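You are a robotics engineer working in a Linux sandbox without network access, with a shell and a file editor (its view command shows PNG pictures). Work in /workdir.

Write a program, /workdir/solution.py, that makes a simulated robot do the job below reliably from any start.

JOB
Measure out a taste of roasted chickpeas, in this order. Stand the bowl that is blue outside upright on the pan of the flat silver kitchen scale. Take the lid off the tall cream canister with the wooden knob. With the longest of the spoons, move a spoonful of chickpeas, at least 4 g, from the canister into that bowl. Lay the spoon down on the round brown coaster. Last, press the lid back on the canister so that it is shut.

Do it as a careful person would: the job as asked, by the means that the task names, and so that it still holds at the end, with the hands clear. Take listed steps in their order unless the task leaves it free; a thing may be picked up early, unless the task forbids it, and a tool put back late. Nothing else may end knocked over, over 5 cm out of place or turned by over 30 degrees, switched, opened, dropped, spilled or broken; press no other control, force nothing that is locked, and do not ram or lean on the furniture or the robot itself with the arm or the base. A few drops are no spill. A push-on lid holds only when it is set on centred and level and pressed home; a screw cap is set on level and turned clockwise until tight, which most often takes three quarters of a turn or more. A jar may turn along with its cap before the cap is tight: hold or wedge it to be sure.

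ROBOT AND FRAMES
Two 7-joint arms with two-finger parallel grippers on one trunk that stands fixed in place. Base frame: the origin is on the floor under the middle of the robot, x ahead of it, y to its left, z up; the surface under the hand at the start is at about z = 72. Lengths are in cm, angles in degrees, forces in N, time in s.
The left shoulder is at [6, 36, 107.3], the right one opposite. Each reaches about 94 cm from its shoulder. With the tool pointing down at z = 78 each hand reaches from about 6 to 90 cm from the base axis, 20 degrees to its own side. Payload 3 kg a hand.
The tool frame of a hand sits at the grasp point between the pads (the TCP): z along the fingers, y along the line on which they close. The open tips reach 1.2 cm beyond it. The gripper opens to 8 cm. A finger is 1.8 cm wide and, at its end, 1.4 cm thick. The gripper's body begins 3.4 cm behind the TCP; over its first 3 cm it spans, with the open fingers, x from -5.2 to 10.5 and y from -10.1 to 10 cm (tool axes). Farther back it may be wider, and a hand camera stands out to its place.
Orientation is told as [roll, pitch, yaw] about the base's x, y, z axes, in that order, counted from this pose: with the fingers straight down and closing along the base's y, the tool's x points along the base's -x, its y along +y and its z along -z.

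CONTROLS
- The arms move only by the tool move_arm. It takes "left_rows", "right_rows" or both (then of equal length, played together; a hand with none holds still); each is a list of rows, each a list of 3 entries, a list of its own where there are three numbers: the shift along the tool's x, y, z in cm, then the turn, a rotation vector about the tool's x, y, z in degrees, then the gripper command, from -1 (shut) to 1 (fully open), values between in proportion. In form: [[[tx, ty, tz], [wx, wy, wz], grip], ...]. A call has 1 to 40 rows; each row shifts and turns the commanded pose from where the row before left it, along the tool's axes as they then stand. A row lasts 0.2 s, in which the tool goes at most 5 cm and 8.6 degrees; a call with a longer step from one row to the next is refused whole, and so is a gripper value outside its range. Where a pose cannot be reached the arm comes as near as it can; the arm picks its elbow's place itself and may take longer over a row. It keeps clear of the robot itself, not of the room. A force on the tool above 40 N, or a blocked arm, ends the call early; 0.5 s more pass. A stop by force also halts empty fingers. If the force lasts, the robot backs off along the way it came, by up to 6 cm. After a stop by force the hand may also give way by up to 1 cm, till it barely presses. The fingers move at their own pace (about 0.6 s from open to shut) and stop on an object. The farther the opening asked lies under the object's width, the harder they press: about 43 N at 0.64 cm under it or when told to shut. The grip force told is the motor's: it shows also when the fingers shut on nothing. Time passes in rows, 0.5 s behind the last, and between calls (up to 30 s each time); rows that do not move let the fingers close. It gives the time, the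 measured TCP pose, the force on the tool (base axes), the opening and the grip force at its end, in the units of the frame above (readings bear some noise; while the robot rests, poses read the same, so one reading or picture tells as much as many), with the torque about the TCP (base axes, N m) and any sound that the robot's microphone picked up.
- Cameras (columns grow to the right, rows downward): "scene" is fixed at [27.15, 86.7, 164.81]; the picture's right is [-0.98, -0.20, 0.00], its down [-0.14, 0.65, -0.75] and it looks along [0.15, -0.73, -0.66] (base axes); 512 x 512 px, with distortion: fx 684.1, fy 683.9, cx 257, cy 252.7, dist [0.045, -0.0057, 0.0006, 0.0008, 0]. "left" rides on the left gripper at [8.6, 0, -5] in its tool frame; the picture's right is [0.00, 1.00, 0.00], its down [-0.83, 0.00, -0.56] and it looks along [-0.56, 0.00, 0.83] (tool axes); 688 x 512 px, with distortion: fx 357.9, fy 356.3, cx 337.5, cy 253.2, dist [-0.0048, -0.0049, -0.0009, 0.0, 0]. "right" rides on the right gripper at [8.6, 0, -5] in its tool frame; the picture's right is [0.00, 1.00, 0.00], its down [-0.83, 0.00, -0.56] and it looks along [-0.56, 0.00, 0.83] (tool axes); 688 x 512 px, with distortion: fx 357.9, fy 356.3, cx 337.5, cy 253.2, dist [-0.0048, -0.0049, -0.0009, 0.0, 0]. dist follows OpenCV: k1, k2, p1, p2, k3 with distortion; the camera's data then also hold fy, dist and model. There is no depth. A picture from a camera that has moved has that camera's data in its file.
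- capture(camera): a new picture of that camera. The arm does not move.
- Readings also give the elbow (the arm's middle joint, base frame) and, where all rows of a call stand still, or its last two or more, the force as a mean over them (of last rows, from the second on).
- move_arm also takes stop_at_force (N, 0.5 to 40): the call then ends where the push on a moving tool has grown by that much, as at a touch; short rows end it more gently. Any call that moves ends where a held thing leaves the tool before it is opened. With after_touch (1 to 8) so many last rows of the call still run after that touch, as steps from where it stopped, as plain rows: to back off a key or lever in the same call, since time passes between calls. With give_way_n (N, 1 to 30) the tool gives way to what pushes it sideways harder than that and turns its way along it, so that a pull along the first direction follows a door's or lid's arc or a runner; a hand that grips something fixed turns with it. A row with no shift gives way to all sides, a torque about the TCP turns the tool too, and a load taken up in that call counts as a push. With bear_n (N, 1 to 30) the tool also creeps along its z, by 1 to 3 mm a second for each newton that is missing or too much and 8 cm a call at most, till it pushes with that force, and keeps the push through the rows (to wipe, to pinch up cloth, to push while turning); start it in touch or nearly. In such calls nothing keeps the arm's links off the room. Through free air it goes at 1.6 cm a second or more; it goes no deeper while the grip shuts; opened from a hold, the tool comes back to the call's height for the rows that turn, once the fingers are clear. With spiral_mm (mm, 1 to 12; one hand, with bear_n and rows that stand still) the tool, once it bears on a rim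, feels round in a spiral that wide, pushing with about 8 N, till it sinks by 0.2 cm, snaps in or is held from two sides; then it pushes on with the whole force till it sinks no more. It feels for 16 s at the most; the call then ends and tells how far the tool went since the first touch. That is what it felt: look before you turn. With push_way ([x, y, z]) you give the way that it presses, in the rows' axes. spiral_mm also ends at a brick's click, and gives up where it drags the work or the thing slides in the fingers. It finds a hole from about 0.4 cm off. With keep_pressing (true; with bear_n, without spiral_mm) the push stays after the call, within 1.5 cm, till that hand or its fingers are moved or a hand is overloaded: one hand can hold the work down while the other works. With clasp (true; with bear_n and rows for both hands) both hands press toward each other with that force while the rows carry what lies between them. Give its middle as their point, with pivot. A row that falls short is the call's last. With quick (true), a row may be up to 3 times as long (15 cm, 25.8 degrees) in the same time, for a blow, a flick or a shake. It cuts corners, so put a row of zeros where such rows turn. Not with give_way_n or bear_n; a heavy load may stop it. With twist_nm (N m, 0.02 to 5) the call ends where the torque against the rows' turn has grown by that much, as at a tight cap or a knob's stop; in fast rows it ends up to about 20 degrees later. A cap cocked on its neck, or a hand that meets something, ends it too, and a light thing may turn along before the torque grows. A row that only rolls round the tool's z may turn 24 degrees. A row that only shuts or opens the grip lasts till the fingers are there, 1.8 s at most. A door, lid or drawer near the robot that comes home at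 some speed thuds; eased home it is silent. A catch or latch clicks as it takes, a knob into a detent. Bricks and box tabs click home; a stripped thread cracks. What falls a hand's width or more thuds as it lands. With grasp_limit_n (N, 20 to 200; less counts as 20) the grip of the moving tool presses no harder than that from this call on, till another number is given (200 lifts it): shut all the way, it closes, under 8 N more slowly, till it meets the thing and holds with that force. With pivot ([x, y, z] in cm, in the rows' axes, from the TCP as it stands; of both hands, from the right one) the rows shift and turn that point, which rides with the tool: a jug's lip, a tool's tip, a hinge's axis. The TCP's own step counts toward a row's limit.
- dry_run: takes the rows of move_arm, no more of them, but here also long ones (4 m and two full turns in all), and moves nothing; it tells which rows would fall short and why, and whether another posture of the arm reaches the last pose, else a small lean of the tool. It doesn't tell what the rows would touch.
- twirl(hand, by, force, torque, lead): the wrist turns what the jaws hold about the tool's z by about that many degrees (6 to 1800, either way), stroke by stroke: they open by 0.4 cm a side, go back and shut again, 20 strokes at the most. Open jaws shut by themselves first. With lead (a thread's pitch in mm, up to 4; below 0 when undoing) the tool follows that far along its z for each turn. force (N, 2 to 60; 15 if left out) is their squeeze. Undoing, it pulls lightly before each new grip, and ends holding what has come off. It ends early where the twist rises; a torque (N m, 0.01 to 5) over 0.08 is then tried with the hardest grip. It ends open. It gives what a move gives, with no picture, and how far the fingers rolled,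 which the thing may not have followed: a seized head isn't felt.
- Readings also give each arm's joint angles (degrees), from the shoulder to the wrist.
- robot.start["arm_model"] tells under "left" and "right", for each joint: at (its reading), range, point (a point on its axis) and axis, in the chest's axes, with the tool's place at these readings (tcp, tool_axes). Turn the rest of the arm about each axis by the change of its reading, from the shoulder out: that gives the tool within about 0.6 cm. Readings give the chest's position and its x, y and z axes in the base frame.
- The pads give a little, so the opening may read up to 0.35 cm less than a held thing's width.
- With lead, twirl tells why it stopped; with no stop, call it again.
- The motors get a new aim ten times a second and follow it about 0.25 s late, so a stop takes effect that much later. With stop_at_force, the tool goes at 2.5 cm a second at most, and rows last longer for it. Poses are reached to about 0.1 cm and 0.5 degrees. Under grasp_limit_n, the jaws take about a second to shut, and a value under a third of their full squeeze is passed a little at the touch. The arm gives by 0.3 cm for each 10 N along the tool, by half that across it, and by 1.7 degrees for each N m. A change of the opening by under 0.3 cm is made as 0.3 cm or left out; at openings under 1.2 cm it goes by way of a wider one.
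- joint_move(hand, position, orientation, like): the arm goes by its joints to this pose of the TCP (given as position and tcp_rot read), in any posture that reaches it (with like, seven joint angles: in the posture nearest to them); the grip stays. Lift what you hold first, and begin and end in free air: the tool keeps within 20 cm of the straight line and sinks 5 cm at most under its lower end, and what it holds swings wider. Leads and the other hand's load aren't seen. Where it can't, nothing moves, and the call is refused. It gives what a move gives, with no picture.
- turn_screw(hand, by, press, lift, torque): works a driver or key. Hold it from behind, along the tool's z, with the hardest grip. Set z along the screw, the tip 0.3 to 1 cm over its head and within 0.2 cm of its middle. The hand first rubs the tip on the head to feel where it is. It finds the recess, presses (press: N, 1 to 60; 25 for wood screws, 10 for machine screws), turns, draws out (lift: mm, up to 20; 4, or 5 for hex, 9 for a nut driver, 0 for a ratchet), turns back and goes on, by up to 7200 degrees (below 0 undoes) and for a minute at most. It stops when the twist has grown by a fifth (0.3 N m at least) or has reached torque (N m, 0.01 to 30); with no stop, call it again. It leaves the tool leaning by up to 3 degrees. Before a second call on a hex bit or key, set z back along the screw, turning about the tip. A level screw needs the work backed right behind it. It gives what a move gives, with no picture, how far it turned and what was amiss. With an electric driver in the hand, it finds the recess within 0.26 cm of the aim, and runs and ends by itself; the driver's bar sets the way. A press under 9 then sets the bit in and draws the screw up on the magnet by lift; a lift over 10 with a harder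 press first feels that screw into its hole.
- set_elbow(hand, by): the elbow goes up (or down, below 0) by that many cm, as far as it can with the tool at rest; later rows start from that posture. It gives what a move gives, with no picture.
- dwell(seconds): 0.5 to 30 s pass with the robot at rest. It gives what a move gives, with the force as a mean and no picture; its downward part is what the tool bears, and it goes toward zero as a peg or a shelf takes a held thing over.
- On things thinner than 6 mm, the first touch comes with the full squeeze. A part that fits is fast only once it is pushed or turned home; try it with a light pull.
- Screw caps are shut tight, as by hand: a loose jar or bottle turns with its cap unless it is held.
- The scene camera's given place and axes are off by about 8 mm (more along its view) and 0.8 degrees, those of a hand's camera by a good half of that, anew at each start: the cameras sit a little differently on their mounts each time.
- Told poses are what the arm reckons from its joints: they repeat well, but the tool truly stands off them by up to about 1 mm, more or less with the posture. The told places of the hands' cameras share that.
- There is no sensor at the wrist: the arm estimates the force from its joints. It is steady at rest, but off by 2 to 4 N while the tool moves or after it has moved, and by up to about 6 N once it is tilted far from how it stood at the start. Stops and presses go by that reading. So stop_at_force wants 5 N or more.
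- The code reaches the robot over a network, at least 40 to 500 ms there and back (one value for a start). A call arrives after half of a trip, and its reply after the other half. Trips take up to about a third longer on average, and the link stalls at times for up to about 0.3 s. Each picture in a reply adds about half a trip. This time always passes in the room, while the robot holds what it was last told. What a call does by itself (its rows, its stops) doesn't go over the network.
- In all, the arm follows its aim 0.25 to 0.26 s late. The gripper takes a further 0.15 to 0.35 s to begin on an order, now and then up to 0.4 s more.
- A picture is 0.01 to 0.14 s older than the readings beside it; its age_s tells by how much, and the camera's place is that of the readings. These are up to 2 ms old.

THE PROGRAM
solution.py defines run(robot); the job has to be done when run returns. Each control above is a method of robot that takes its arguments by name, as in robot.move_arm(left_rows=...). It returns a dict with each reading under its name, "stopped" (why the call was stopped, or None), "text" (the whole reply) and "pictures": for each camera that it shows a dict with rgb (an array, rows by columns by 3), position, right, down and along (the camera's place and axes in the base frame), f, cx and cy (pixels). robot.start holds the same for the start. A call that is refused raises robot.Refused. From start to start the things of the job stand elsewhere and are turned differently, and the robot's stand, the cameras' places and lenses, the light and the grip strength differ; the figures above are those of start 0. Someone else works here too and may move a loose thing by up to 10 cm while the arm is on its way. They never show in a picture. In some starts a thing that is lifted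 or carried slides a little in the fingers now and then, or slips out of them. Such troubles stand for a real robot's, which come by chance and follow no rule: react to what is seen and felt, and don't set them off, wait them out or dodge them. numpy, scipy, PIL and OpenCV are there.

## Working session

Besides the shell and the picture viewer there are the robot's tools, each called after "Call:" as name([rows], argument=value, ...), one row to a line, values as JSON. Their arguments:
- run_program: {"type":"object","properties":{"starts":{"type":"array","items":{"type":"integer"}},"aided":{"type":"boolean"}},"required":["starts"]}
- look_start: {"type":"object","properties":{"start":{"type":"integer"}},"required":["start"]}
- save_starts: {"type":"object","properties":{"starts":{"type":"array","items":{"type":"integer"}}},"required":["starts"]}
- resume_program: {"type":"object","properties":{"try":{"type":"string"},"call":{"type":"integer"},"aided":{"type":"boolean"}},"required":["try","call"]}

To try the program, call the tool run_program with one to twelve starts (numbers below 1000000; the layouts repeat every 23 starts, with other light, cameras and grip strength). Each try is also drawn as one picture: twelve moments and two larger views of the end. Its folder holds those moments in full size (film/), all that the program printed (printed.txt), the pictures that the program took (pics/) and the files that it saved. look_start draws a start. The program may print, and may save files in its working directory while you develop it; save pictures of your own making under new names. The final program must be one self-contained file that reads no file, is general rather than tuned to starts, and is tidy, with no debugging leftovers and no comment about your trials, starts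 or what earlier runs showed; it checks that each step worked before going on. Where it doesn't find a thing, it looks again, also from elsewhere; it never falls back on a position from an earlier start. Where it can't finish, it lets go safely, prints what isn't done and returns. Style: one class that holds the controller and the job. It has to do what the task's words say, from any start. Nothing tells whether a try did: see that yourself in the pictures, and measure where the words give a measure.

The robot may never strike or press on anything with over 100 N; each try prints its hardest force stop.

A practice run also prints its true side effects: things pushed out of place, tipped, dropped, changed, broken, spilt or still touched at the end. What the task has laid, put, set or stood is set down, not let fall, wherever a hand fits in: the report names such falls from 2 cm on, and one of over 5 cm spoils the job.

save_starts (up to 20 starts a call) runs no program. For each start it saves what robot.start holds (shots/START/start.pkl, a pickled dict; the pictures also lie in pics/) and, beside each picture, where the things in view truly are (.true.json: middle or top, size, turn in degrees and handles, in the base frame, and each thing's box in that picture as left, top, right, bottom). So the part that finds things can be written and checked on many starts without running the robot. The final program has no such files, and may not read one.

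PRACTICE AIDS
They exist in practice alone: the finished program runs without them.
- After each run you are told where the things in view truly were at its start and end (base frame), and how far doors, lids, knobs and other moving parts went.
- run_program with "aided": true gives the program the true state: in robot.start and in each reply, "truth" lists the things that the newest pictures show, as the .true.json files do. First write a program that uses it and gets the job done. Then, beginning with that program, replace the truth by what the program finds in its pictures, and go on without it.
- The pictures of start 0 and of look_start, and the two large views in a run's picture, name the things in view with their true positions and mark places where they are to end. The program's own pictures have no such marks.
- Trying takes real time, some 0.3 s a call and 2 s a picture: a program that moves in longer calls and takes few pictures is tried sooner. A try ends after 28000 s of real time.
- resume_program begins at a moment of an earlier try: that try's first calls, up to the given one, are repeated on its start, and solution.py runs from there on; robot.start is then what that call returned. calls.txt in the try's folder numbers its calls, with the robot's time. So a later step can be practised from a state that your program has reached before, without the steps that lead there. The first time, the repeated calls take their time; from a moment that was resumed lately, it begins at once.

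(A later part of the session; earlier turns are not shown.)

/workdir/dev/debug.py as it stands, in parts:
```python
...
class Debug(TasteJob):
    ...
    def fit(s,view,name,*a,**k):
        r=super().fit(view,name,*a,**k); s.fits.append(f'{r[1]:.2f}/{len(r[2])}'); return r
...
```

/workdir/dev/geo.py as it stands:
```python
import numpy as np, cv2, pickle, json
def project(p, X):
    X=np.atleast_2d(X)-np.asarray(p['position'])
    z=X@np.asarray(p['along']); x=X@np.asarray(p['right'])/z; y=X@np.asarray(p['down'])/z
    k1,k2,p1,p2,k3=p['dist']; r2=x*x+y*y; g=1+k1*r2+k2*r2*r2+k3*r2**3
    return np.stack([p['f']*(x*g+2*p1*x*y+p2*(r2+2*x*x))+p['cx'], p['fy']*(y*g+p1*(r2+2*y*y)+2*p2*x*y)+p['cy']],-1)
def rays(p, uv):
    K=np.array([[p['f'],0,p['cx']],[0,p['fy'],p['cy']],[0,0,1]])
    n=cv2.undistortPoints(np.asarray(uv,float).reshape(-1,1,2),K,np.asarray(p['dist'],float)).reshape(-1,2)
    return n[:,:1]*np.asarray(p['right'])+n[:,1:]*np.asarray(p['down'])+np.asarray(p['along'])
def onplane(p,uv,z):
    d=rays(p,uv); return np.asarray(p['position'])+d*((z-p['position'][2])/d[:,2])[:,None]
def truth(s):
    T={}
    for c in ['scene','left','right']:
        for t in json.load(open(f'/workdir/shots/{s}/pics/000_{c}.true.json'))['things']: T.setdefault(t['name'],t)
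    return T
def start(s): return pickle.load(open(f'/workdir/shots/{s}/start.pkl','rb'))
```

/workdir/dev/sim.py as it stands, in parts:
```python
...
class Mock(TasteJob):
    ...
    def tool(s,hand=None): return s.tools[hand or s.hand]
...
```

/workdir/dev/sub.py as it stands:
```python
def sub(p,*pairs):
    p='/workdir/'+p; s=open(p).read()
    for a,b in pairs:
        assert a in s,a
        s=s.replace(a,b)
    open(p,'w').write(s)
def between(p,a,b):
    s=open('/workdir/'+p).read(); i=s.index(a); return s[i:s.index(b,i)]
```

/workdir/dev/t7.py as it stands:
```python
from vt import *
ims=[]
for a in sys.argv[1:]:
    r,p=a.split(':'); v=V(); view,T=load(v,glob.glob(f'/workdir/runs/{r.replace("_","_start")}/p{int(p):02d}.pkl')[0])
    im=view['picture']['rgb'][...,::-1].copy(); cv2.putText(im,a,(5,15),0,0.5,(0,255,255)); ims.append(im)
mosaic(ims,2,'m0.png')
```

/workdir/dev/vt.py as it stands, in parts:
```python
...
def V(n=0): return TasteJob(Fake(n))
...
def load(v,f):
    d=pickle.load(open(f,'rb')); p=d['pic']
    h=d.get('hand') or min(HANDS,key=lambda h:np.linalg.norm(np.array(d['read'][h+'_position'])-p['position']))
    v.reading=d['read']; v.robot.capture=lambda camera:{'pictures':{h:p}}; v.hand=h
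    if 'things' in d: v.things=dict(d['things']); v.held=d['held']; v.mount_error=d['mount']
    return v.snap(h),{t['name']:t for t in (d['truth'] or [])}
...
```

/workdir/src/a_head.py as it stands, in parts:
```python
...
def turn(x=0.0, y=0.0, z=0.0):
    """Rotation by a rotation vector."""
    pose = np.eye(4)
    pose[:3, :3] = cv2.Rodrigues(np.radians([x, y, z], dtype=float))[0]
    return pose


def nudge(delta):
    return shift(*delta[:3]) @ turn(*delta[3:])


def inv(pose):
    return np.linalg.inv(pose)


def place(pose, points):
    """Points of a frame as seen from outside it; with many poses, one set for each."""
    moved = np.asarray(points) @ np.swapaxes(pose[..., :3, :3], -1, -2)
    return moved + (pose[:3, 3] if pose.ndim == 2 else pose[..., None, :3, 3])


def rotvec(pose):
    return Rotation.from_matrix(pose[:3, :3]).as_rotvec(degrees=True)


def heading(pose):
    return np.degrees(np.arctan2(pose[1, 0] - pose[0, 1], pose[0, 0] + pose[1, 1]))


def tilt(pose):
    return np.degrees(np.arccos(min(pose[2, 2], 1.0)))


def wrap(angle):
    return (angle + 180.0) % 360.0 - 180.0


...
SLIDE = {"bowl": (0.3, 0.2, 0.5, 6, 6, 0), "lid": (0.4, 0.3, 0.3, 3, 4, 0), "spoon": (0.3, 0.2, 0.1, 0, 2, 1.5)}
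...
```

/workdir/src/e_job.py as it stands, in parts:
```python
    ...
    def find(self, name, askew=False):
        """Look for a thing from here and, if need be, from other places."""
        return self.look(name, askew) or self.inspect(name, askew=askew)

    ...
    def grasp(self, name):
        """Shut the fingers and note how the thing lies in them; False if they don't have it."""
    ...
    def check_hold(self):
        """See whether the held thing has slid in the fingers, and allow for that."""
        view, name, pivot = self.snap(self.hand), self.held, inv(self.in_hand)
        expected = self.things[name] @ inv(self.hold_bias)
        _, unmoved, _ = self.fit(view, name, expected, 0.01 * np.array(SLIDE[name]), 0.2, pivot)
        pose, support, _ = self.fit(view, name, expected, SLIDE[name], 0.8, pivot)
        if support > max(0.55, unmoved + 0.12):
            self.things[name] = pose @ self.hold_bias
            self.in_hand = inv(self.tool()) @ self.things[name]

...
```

```bash
cd /workdir/dev; cat > t16.py <<'E'
from vt import *
import re
errs=[]
for run in sorted(glob.glob('/workdir/runs/'+sys.argv[1])):
    out=''
    for l in open(run+'/log.txt'):
        m=re.search(r'(hold|grasp) p(\d+) spoon (True|\[)',l)
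        if not m: continue
        d=pickle.load(open(f'{run}/p{m[2]}.pkl','rb'))
        if m[1]=='grasp':
            v=V(); view,T=load(v,f'{run}/p{m[2]}.pkl'); v.set_jaws=lambda o:None; v.grasp('spoon'); ih,b=v.in_hand,v.hold_bias
            c0=place(inv(v.tool()),np.array(T['spoon']['centre'])); e0=place(ih,(0,0,.9))-c0; out+=f'\n{run[-2:]} b{rotvec(b)[1]:.0f}:'; ih0=ih; continue
        view,T=load(v,f'{run}/p{m[2]}.pkl'); v.in_hand=ih; v.things['spoon']=v.tool()@ih; v.check_hold(); ih=v.in_hand
        if 'spoon' not in T: continue
        c=place(inv(v.tool()),np.array(T['spoon']['centre'])); ang=lambda c:np.degrees(np.arctan2(c[2]-0.5,c[0]))
        true=ang(c)-ang(c0); est=-rotvec(ih@inv(ih0))[1]; e=place(ih,(0,0,.9))-c-e0; errs.append(est-true)
        out+=f" {true:.0f}/{est:.0f}({np.linalg.norm(e):.1f})"
    print(out.strip('\n'))
print(np.std(errs),np.abs(errs).max())
E
python3 t16.py '010*'; python3 - <<'E'
from sub import *
sub('src/e_job.py',("        pose, support, _ = self.fit(view, name, expected, SLIDE[name], 0.8, pivot)\n",
'''        starts = [expected @ pivot @ turn(y=angle) @ inv(pivot) for angle in (0, -5, 5, -11, 11, -18, -26)]
        pose, support, _ = max((self.fit(view, name, start, SLIDE[name], 0.6, pivot) for start in starts),
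                               key=lambda find: find[1])
'''))
E
python3 t16.py '010*'
```

```text
46 b-1: -1/-0(0.1)
46 b-0: 2/2(0.4)
46 b-2: -0/-0(0.0) 1/-0(0.0) 8/4(0.1) 9/4(0.2) 7/4(0.1) 8/4(0.2) 12/4(0.4)
47 b-0: -0/0(0.0) 9/8(0.1) 21/17(0.1) 20/17(0.1) 30/17(0.7) 37/17(1.2)
48 b-4: 0/3(0.3) 2/4(0.4) 1/4(0.4) 5/4(0.4) 6/5(0.3) 6/5(0.3)
49 b-2: -1/0(0.1) -0/0(0.1) 0/-1(0.1) 1/-1(0.0) 6/3(0.1) 7/3(0.2)

51 b-1: 0/0(0.1)
51 b3:
51 b-1: 0/-0(0.1) 3/2(0.3) 3/2(0.3) 3/2(0.3) 26/16(0.4) 33/29(0.2)
52 b-2: 0/-0(0.1) 1/-0(0.1) 5/-0(0.4) 4/1(0.1) 4/1(0.1) 10/4(0.3)
53 b-3: 0/0(0.1) 2/0(0.2) 2/0(0.2) 1/2(0.3) 1/1(0.2) 2/1(0.2)
3.905893700840685 19.43127683105449
46 b-1: -1/-0(0.1)
46 b-0: 2/2(0.4)
46 b-2: -0/-0(0.0) 1/-2(0.0) 8/1(0.2) 9/1(0.1) 7/1(0.2) 8/1(0.2) 12/4(0.4)
47 b-0: -0/0(0.0) 9/8(0.1) 21/17(0.1) 20/17(0.1) 30/32(0.3) 37/58(1.5)
48 b-4: 0/-0(0.1) 2/-0(0.5) 1/6(0.8) 5/6(0.6) 6/6(0.6) 6/6(0.6)
49 b-2: -1/0(0.1) -0/-3(0.2) 0/-3(0.2) 1/-3(0.2) 6/2(0.2) 7/2(0.2)

51 b-1: 0/0(0.1)
51 b3:
51 b-1: 0/-0(0.1) 3/2(0.3) 3/2(0.3) 3/2(0.3) 26/18(0.4) 33/30(0.4)
52 b-2: 0/-0(0.1) 1/-0(0.1) 5/0(0.1) 4/0(0.1) 4/0(0.1) 10/-0(0.2)
53 b-3: 0/0(0.1) 2/0(0.2) 2/-1(0.2) 1/-1(0.2) 1/-1(0.2) 2/-1(0.1)
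4.589081171471125 21.19768632528001
```

```bash
cd /workdir/dev; cat > t17.py <<'E'
from vt import *
def true_spoon(T,guess):
    t=T['spoon']; c=np.array(t['centre']); h=np.array(t['handles'][0])
    def res(x):
        P=guess@nudge(x); return np.r_[place(P,(0,0,.9))-c,place(P,HP)-h,0.1*(tilt(P)-t['tilt']),0.1*wrap(heading(P)-t['yaw'])*(t['tilt']<20),0.03*x[3]]
    return guess@nudge(optimize.least_squares(res,np.zeros(6)).x)
HP=(-2.65,0,0.8)
if __name__=='__main__':
  for run,ps in (('47',(27,28,29,31,34,36,39)),('51',(38,39,46,49,52)),('46',(44,49,59))):
    for i,p in enumerate(ps):
        d=pickle.load(open(f'/workdir/runs/010_start{run}/p{p}.pkl','rb')); v=V(); view,T=load(v,f'/workdir/runs/010_start{run}/p{p}.pkl')
        P=inv(v.tool())@true_spoon(T,v.things['spoon'])
        if i==0: P0=P; continue
        D=P@inv(P0); a=rotvec(D); R=D[np.ix_((0,2),(0,2))]
        print(run,p,a.round(0),D[:3,3].round(2),np.linalg.solve(np.eye(2)-R,D[[0,2],3]).round(1) if abs(a[1])>6 else '',T['spoon']['tilt'],d['read'][d['hand']+'_gripper_force'],d['read'][d['hand']+'_gripper_width'])
E
python3 t17.py; python3 t7.py 010_47:28 010_47:31 010_47:36 010_47:39;  python3 - <<'E'
import cv2; cv2.imwrite('m1.png',cv2.resize(cv2.imread('m0.png'),None,fx=.75,fy=.75,interpolation=cv2.INTER_AREA))
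E
```

```text
47 28 [ 0. -0. -0.] [-0.    0.01 -0.01]  0 25.2 0.93
47 29 [ 1. -8. -1.] [0.11 0.02 0.18] [-1.2  0.8] 2 24.4 0.96
47 31 [  0. -19.  -1.] [ 0.23 -0.04  0.27] [-0.7  0.8] 5 24.6 0.93
47 34 [  0. -18.  -0.] [0.19 0.02 0.3 ] [-0.9  0.8] 6 24.6 0.93
47 36 [  1. -29.  -1.] [ 0.3  -0.01  0.44] [-0.7  0.8] 5 24.3 0.93
47 39 [  1. -33.  -1.] [0.14 0.01 0.45] [-0.7  0.5] 13 25.0 0.93
51 39 [-0. -0.  0.] [ 0.07 -0.03 -0.02]  0 31.2 0.98
51 46 [ 0. -2.  0.] [-0.02  0.07  0.03]  5 30.9 0.98
51 49 [  0. -23.  -0.] [0.1  0.04 0.2 ] [-0.4  0.4] 15 30.7 0.98
51 52 [  0. -29.  -0.] [0.07 0.01 0.22] [-0.4  0.3] 11 31.0 0.94
46 49 [-0. -6.  0.] [0.04 0.01 0.14]  4 21.6 0.98
46 59 [ -0. -10.   1.] [0.04 0.06 0.18] [-1.1  0.4] 8 22.6 0.98
```

View /workdir/dev/m1.png

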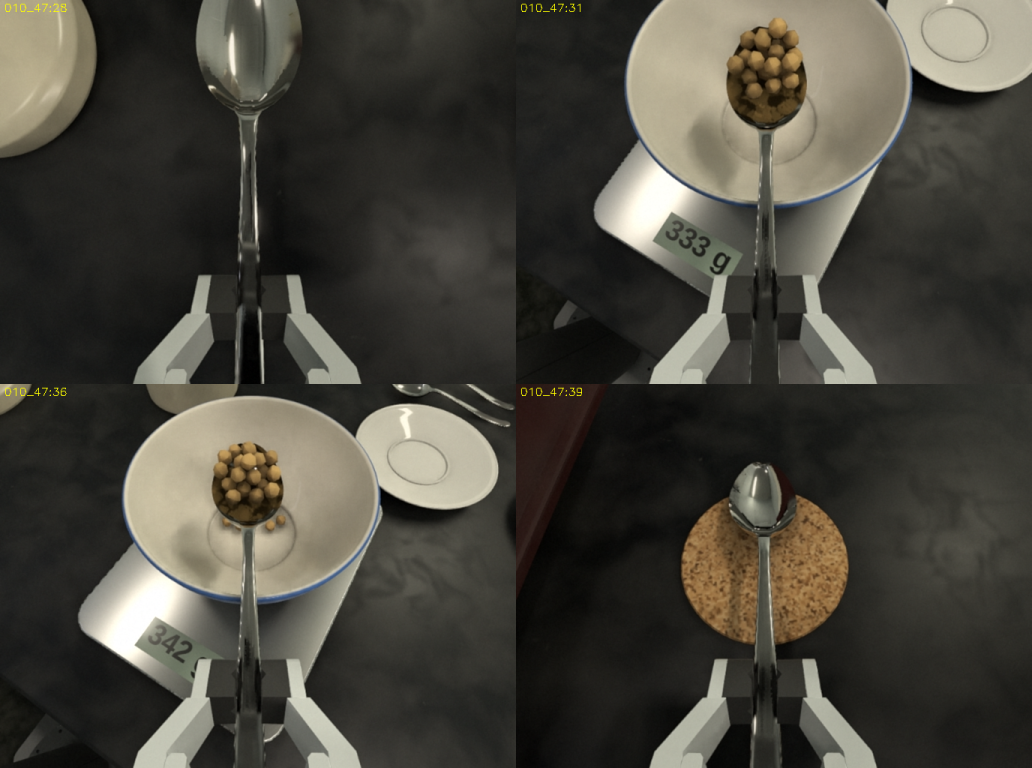

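```bash
cd /workdir && ls && wc -l src/*.py && cat src/a_head.py src/b_motion.py
```

```text
dev
pics
runs
shots
solution.py
src
start0
  189 src/a_head.py
  128 src/b_motion.py
  135 src/c_plan.py
  265 src/d_vision.py
  375 src/e_job.py
 1092 total
"""Spoon a taste of chickpeas from a lidded canister into a bowl on a kitchen scale.

Things are found with the hand cameras by matching their outlines. Grasps, places
and headings are chosen for reach and clearance. Poses are 4 x 4 matrices in the
base frame; lengths are in cm and angles in degrees.
"""
import itertools
import re

import cv2
import numpy as np
from scipy import ndimage, optimize
from scipy.spatial.transform import Rotation


def shift(x=0.0, y=0.0, z=0.0):
    pose = np.eye(4)
    pose[:3, 3] = x, y, z
    return pose


def turn(x=0.0, y=0.0, z=0.0):
    """Rotation by a rotation vector."""
    pose = np.eye(4)
    pose[:3, :3] = cv2.Rodrigues(np.radians([x, y, z], dtype=float))[0]
    return pose


def nudge(delta):
    return shift(*delta[:3]) @ turn(*delta[3:])


def inv(pose):
    return np.linalg.inv(pose)


def place(pose, points):
    """Points of a frame as seen from outside it; with many poses, one set for each."""
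    moved = np.asarray(points) @ np.swapaxes(pose[..., :3, :3], -1, -2)
    return moved + (pose[:3, 3] if pose.ndim == 2 else pose[..., None, :3, 3])


def rotvec(pose):
    return Rotation.from_matrix(pose[:3, :3]).as_rotvec(degrees=True)


def heading(pose):
    return np.degrees(np.arctan2(pose[1, 0] - pose[0, 1], pose[0, 0] + pose[1, 1]))


def tilt(pose):
    return np.degrees(np.arccos(min(pose[2, 2], 1.0)))


def wrap(angle):
    return (angle + 180.0) % 360.0 - 180.0


def apart(a, b):
    """Level distance between two poses."""
    return float(np.linalg.norm(a[:2, 3] - b[:2, 3]))


def alike(a, b, distance, angle=180.0):
    step = inv(a) @ b
    return np.linalg.norm(step[:3, 3]) < distance and np.linalg.norm(rotvec(step)) <= angle


def dot(a, b):
    return (a * b).sum(-1, keepdims=True)


def unit(vector):
    return vector / np.sqrt(dot(vector, vector) + 1e-9)


def merit(room):
    """The worth of a margin: it rises steeply at first and levels off at a few cm."""
    return 1 - np.exp(-np.maximum(room, -10) / 1.5)


def lathe(*profile, count=96):
    """Points of a round body from its (radius, height) profile."""
    a = np.linspace(0, 2 * np.pi, count, endpoint=False)
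    return np.vstack([np.c_[r * np.cos(a), r * np.sin(a), np.full(count, z)] for r, z in profile])


def block(xs, ys, zs, step=99.0):
    """Grid of points that fills a box, corners included."""
    axes = [np.linspace(lo, hi, int(np.ceil((hi - lo) / step)) + 1) for lo, hi in (xs, ys, zs)]
    return np.array(list(itertools.product(*axes)))


def scale_plate():
    corner = lathe((2.0, 1.6), (2.0, 1.8), count=32)
    return np.vstack([corner + (x, y, 0) for x in (-9.0, 9.0) for y in (-6.5, 6.5)])


def spoon_bowl():
    shell = lathe((1.0, 1.4), (0.93, 0.95), (0.75, 0.5), (0.45, 0.15), count=48)
    x = shell[:, 0]
    return np.c_[6.43 + 3.02 * x, 1.93 * shell[:, 1] * (1 - 0.12 * x), shell[:, 2]]


def spoon_handle(first, last):
    return np.array([(x, side * half, z + up) for x, half, z in HANDLE[first:last + 1]
                     for side in (-1, 1) for up in (-0.08, 0.08)])


def handle_grip(from_end, lean, facing=180):
    """A tool pose in the spoon's frame, with the finger tips just above the table."""
    height = 0.1 + 1.2 * np.cos(np.radians(lean)) + 0.9 * abs(np.sin(np.radians(lean)))
    return shift(from_end - 9.45, 0, height) @ turn(y=-lean) @ turn(z=facing) @ DOWN


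def tip_path(rim, *stations):
    """Spoon poses over a vessel, from its tip's (way past the middle, depth under the rim, pitch)."""
    return np.array([shift(x, 0, rim - depth) @ turn(y=pitch) @ inv(SPOON_TIP) for x, depth, pitch in stations])


def scoop_path(depth):
    """Down into the canister, across it and up along its far wall, with the handle clear of the near rim."""
    depth = min(depth, 7.8)
    dig = [(1, depth - 0.7), (2.6, depth), (4.1, depth - 0.1), *((4.3, share * depth) for share in (0.75, 0.45, 0.1))]
    dig = [(x, down, np.degrees(np.arctan(down / (x + 5.1))) + 7) for x, down in dig]
    return tip_path(CANISTER_HEIGHT, (0.5, -2, 53), (0.2, depth - 2.6, 55), *dig, (4.1, -1, 0), (3, -2.8, -6))


# The robot.
HANDS = ("left", "right")
SIDE = {"left": 1, "right": -1}
SHOULDER = {hand: np.array([6.0, 36.0 * SIDE[hand], 107.3]) for hand in HANDS}
UPPER_ARM, FOREARM, WRIST_BACK, WRIST_ASIDE = 32.65, 39.3, 20.7, 8.8
WRIST_MIDDLE, WRIST_SWING = {"left": -45.0, "right": 45.0}, 164.0
DOWN, CAMERA, OPEN = turn(y=180), shift(8.6, 0, -5), 8.0
FINGER = np.vstack([block((-1.2, 1.2), (-0.3, 1.8), (-1, 1.6)), block((-1.5, 1.5), (0.3, 3.3), (-4.5, -2))])
HAND = np.vstack([block((-0.9, 0.9), (-2.7, 2.7), (1.2, 1.2)), block((-1.2, 1.2), (-4.3, 4.3), (-2, -2)),
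                  block((-2.8, 2.8), (-10.2, 10.2), (-10.4, -3.4), 3.5), block((-5.2, -5.2), (-3, 3), (-7, -3.4)),
                  block((7, 10.5), (-1.7, 1.7), (-7, -3.4)), lathe((5, -14), (5, -20), (5, -26), count=8)])
# Stances of the left hand, mirrored for the right one: x, y, z, yaw and pitch.
SURVEY = ((48, 16, 112, 0, 18), (65, 16, 108, 0, 13), (58, 24, 110, -90, 8))
PARKED = (32, 52, 115, 0, 0)

# The table and the things. A thing's frame lies in the middle of its foot.
TABLE, AREA, CELL = 72.0, (15.0, 110.0, -60.0, 60.0), 1.25
CANISTER_HEIGHT, LID_SEAT, BOWL_HEIGHT = 13.5, 12.1, 6.8
PAN, DISPLAY, BUTTON = shift(1.8, 0, 1.8), shift(-8.6, 0, 1.8), shift(-8.6, -5.5, 1.8)
FOOT_LEVELS = (TABLE, TABLE + PAN[2, 3], TABLE + LID_SEAT)
SPOON_TIP, SPOON_REST = shift(9.45, 0, 1.4), shift(-2.7, 0, 0.35) @ turn(y=-2)
# The spoon's handle from its end on: place along the spoon, half width, height.
HANDLE = np.array([(-9.45, 0.15, 0.25), (-9.3, 0.38, 0.23), (-8.9, 0.55, 0.17), (-7.2, 0.57, 0.15),
                   (-5.6, 0.52, 0.42), (-1.6, 0.37, 1.07), (0.4, 0.28, 1.45), (2.1, 0.26, 1.68),
                   (3.5, 0.36, 1.48)])
# Weights on log red, green and blue: what is stronger inside an outline than outside.
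BRIGHT, WHITE, DARK = (1 / 3, 1 / 3, 1 / 3), (1, 0, 0), (-1, 0, 0)
ORANGE, BLUE, MIRROR = (1, 0, -1), (-1, 0, 1), (0.33, 0.34, 0.33)
# Convex parts of each thing: points, contrast, the height at which a coarse search
# looks for it (or None), and whether the thing's other parts can hide it.
SHAPES = {
    "bowl": [(lathe((7.38, 6.8)), WHITE, 6.8, False),
             (lathe((7.62, 6.7), (7.38, 5.6), (6.85, 4.2), (6.0, 2.8), (4.75, 1.5), (3.3, 0.5), (3.2, 0)),
              BLUE, 6.7, False)],
    "scale": [(scale_plate(), BRIGHT, 1.8, False), (place(BUTTON, lathe((0.92, 0.2))), DARK, 2.0, False)],
    "coaster": [(lathe((4.97, 0.1), (4.97, 0.6)), ORANGE, 0.5, False)],
    "canister": [(lathe((5.3, 0), (5.3, 13.5)), BRIGHT, None, False), (lathe((5.1, 13.5)), ORANGE, 13.5, False)],
    "lid": [(lathe((5.57, 0), (5.57, 1.3), (5.4, 1.7), (4.8, 2.0), (3.0, 2.4)), BRIGHT, 1.3, False),
            (lathe((0.8, 3.45), (1.03, 3.7), (1.03, 4.0), (0.8, 4.27), (0.4, 4.4)), ORANGE, 3.85, False)],
    "spoon": [(spoon_bowl(), MIRROR, 1.4, True), (spoon_handle(0, 4), MIRROR, 0.25, True),
              (spoon_handle(3, 6), MIRROR, 0.9, True), (spoon_handle(5, 8), MIRROR, None, True)],
}
BODY = {name: np.vstack([part[0] for part in parts]) for name, parts in SHAPES.items()}
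# Each thing as an obstacle: a box's half length and half width, a rounding around it, its height.
SOLID = {"bowl": (0, 0, 7.6, 6.8), "scale": (9, 6.5, 2, 2.0), "coaster": (0, 0, 5, 0.6),
         "canister": (0, 0, 5.3, 13.5), "lid": (0, 0, 5.6, 4.4), "spoon": (7.8, 0, 1.7, 1.8)}
# How far a pose's six coordinates may be off: on a level base, on top of that when askew, and in the fingers.
FREEDOM = {name: np.array([2, 2, 0, 0, 0, 10 * (name in ("scale", "spoon"))]) for name in SHAPES}
UPWARD, ASKEW = np.array([0, 0, 0.4, 0, 0, 0]), np.array([0, 0, 0.5, 8, 8, 0])
SLIDE = {"bowl": (0.3, 0.2, 0.5, 6, 6, 0), "lid": (0.4, 0.3, 0.3, 3, 4, 0), "spoon": (0.3, 0.2, 0.1, 0, 2, 1.5)}

# Handling. Grips are tool poses in a thing's frame.
HEADINGS = np.array([turn(z=yaw) for yaw in range(0, 360, 15)])
RIM_GRIPS = np.array([shift(7.05, 0, 5.8) @ turn(y=12) @ turn(z=side) @ DOWN for side in (90, -90)])
KNOB_GRIP = shift(z=3.95) @ DOWN
SCOOP_GRIPS = np.array([handle_grip(*grip) for grip in ((5, 20), (5.5, 25), (5.2, 14), (6.2, 22), (4.3, 15), (5.5, 33))])
CARRY_GRIPS = np.array([handle_grip(*grip) for grip in itertools.product((5, 7.5, 10), (15, 0), (180, 0))])
GAP = {"bowl": 3.5, "lid": 4.6, "spoon": 2.6}
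GRIP_WIDTH = {"bowl": (0.25, 1.6), "lid": (0.7, 2.4), "spoon": (0.2, 1.4)}
HOVER, GUARD_N, LEAST_ROOM, DIG, WANTED_GRAMS = 13.0, 7.0, 0.4, 2.3, 5
POUR = tip_path(BOWL_HEIGHT, (2, -3.0, -6), (2, 2, 20), (1, 4.5, 58))


class TasteJob:
    """The controller of both arms and the job that it does."""

    def __init__(self, robot):
        self.robot = robot
        self.reading = robot.start
        self.opening = dict.fromkeys(HANDS, OPEN)
        self.mount_error = dict.fromkeys(HANDS, np.eye(4))
        self.things = {}
        self.clutter = None
        self.table_box = None
        self.hand = "left"
        self.held = self.lost = self.last_sound = None
        self.in_hand = self.hold_bias = np.eye(4)
        self.laden = False
        self.fill = 5.0
        self.spoonfuls = 0
        self.empty_grams = self.grams = np.nan

    # ------------------------------------------------------------------ moving

    def tool(self, hand=None):
        hand = hand or self.hand
        pose = shift(*self.reading[hand + "_position"])
        pose[:3, :3] = Rotation.from_euler("xyz", self.reading[hand + "_tcp_rot"], degrees=True).as_matrix()
        return pose @ DOWN

    @staticmethod
    def stance(hand, x, y, z, yaw, pitch):
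        return shift(x, SIDE[hand] * y, z) @ turn(z=SIDE[hand] * yaw) @ turn(y=pitch) @ DOWN

    def send(self, paths, **options):
        """One call that leads hands through poses, one a row."""
        rows = {}
        for hand, path in paths.items():
            steps = [inv(a) @ b for a, b in zip([self.tool(hand), *path], path)]
            rows[hand + "_rows"] = [[step[:3, 3].tolist(), rotvec(step).tolist(), self.opening[hand] / 4 - 1]
                                    for step in steps]
        self.reading = self.robot.move_arm(**rows, **options)
        for sound in re.findall("snap|pop", str(self.reading.get("heard"))):
            self.last_sound = sound
        if self.held:
            self.things[self.held] = self.tool() @ self.in_hand
            if self.reading[self.hand + "_gripper_width"] < GRIP_WIDTH[self.held][0]:
                self.lost, self.held, self.laden = self.held, None, False
                raise RuntimeError(f"the {self.lost} slipped out of the fingers")

    def play(self, paths, **options):
        """Follow paths of any length; False if a hand stopped short."""
        length = max(map(len, paths.values()))
        for first in range(0, length, 40):
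            piece = {hand: (path + path[-1:] * length)[first:min(first + 40, length)] for hand, path in paths.items()}
            self.send(piece, **options)
            if self.reading["stopped"] or not all(alike(self.tool(h), piece[h][-1], 0.8, 3.0) for h in piece):
                return False
        return True

    def attitude(self, hand, pose):
        """The tool's tilt and its yaw, counted so that the wrist never turns through its stop."""
        yaw = heading(pose @ DOWN)
        x, y, _ = pose[:3, 3] - SHOULDER[hand]
        about = np.degrees(np.arctan2(y, x)) + self.posture(hand, pose)[2]
        return np.append(rotvec(turn(z=-yaw) @ pose @ DOWN)[:2], about + wrap(yaw - about))

    def route(self, hand, goals, step=3.0, spin=7.5, pivot=(0, 0, 0)):
        """Poses through the goals, on which the point `pivot` of the tool's frame goes straight."""
        poses = [self.tool(hand)]
        for goal in goals:
            a, b = (np.append(place(pose, pivot), self.attitude(hand, pose)) for pose in (poses[-1], goal))
            count = int(max(np.linalg.norm((b - a)[:3]) / step, np.linalg.norm((b - a)[3:]) / spin)) + 1
            for mix in np.linspace(a, b, count + 1)[1:]:
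                poses.append(shift(*mix[:3]) @ turn(z=mix[5]) @ turn(*mix[3:5]) @ DOWN @ inv(shift(*pivot)))
        return poses[1:]

    def move(self, goals, step=3.0, spin=7.5, pivot=(0, 0, 0), **options):
        return self.play({self.hand: self.route(self.hand, goals, step, spin, pivot)}, **options)

    def go(self, goals, *pace, **options):
        arrived = self.move(goals, *pace, **options)
        if not arrived and not self.reading["stopped"] and alike(self.tool(), goals[-1], 3.0, 5.0):
            arrived = self.move(goals[-1:], *pace, **options)
        if not arrived:
            raise RuntimeError(f"the {self.hand} hand stopped short: {self.reading['stopped'] or 'out of reach'}")

    def rise(self, height, step=3.0):
        self.go([shift(z=height) @ self.tool()], step)

    def stay(self, rows=1, **options):
        self.send({self.hand: [self.tool()] * rows}, **options)

    def set_jaws(self, opening):
        self.opening[self.hand] = opening
        self.stay(3)

    def travel(self, goal, step=3.2, spin=7.5, pivot=(0, 0, 0), ignore=()):
        """Go to a pose over or round what is in the way; a load is kept as low as may be."""
        line = np.array([self.tool(), *self.route(self.hand, [goal], step, spin, pivot)])
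        across = unit(np.cross(goal[:3, 3] - line[0, :3, 3], (0, 0, 1)))
        bow = np.sin(np.linspace(0, np.pi, len(line)))[:, None] * across
        lowest, wanted, toll = line[:, 2, 3].min(), 1.3 if self.held else 3.0, 3.0 if self.held else 0.5
        detours = itertools.product((0, 1, 2, 3, 4.5, 6, 8, 10, 13, 16, 20, 25, 30), (0, 5, -5, 10, -10, 16, -16))
        best, least = None, np.inf
        for lift, aside in sorted(detours, key=lambda detour: toll * detour[0] + abs(detour[1])):
            path = line.copy()
            path[:, :3, 3] += aside * bow
            path[:, 2, 3] = np.maximum(path[:, 2, 3], lowest + lift)
            want = np.maximum(wanted - self.hand_room(self.hand, path, ignore, self.load()), 0)
            want += np.maximum(1.0 - self.arm_room(self.hand, path), 0)
            cost = toll * lift + abs(aside) + 100 * (want.max() + want.mean())
            if cost < least:
                best, least = path, cost
            if not want.any():
                break
        stops = [pose for pose in (best[0], *best[1:-1], best[-1], goal) if not alike(pose, line[0], 0.05, 0.1)]
        self.go(stops or [goal], 1.25 * step, 1.1 * spin, pivot)

    def use(self, hand):
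        """Make a hand the working one, with the other one out of its way."""
        self.hand = HANDS[1 - HANDS.index(hand)]
        self.park()
        self.hand = hand

    def park(self):
        goal = self.stance(self.hand, *PARKED)
        if not alike(self.tool(), goal, 2.0):
            self.travel(goal)
```

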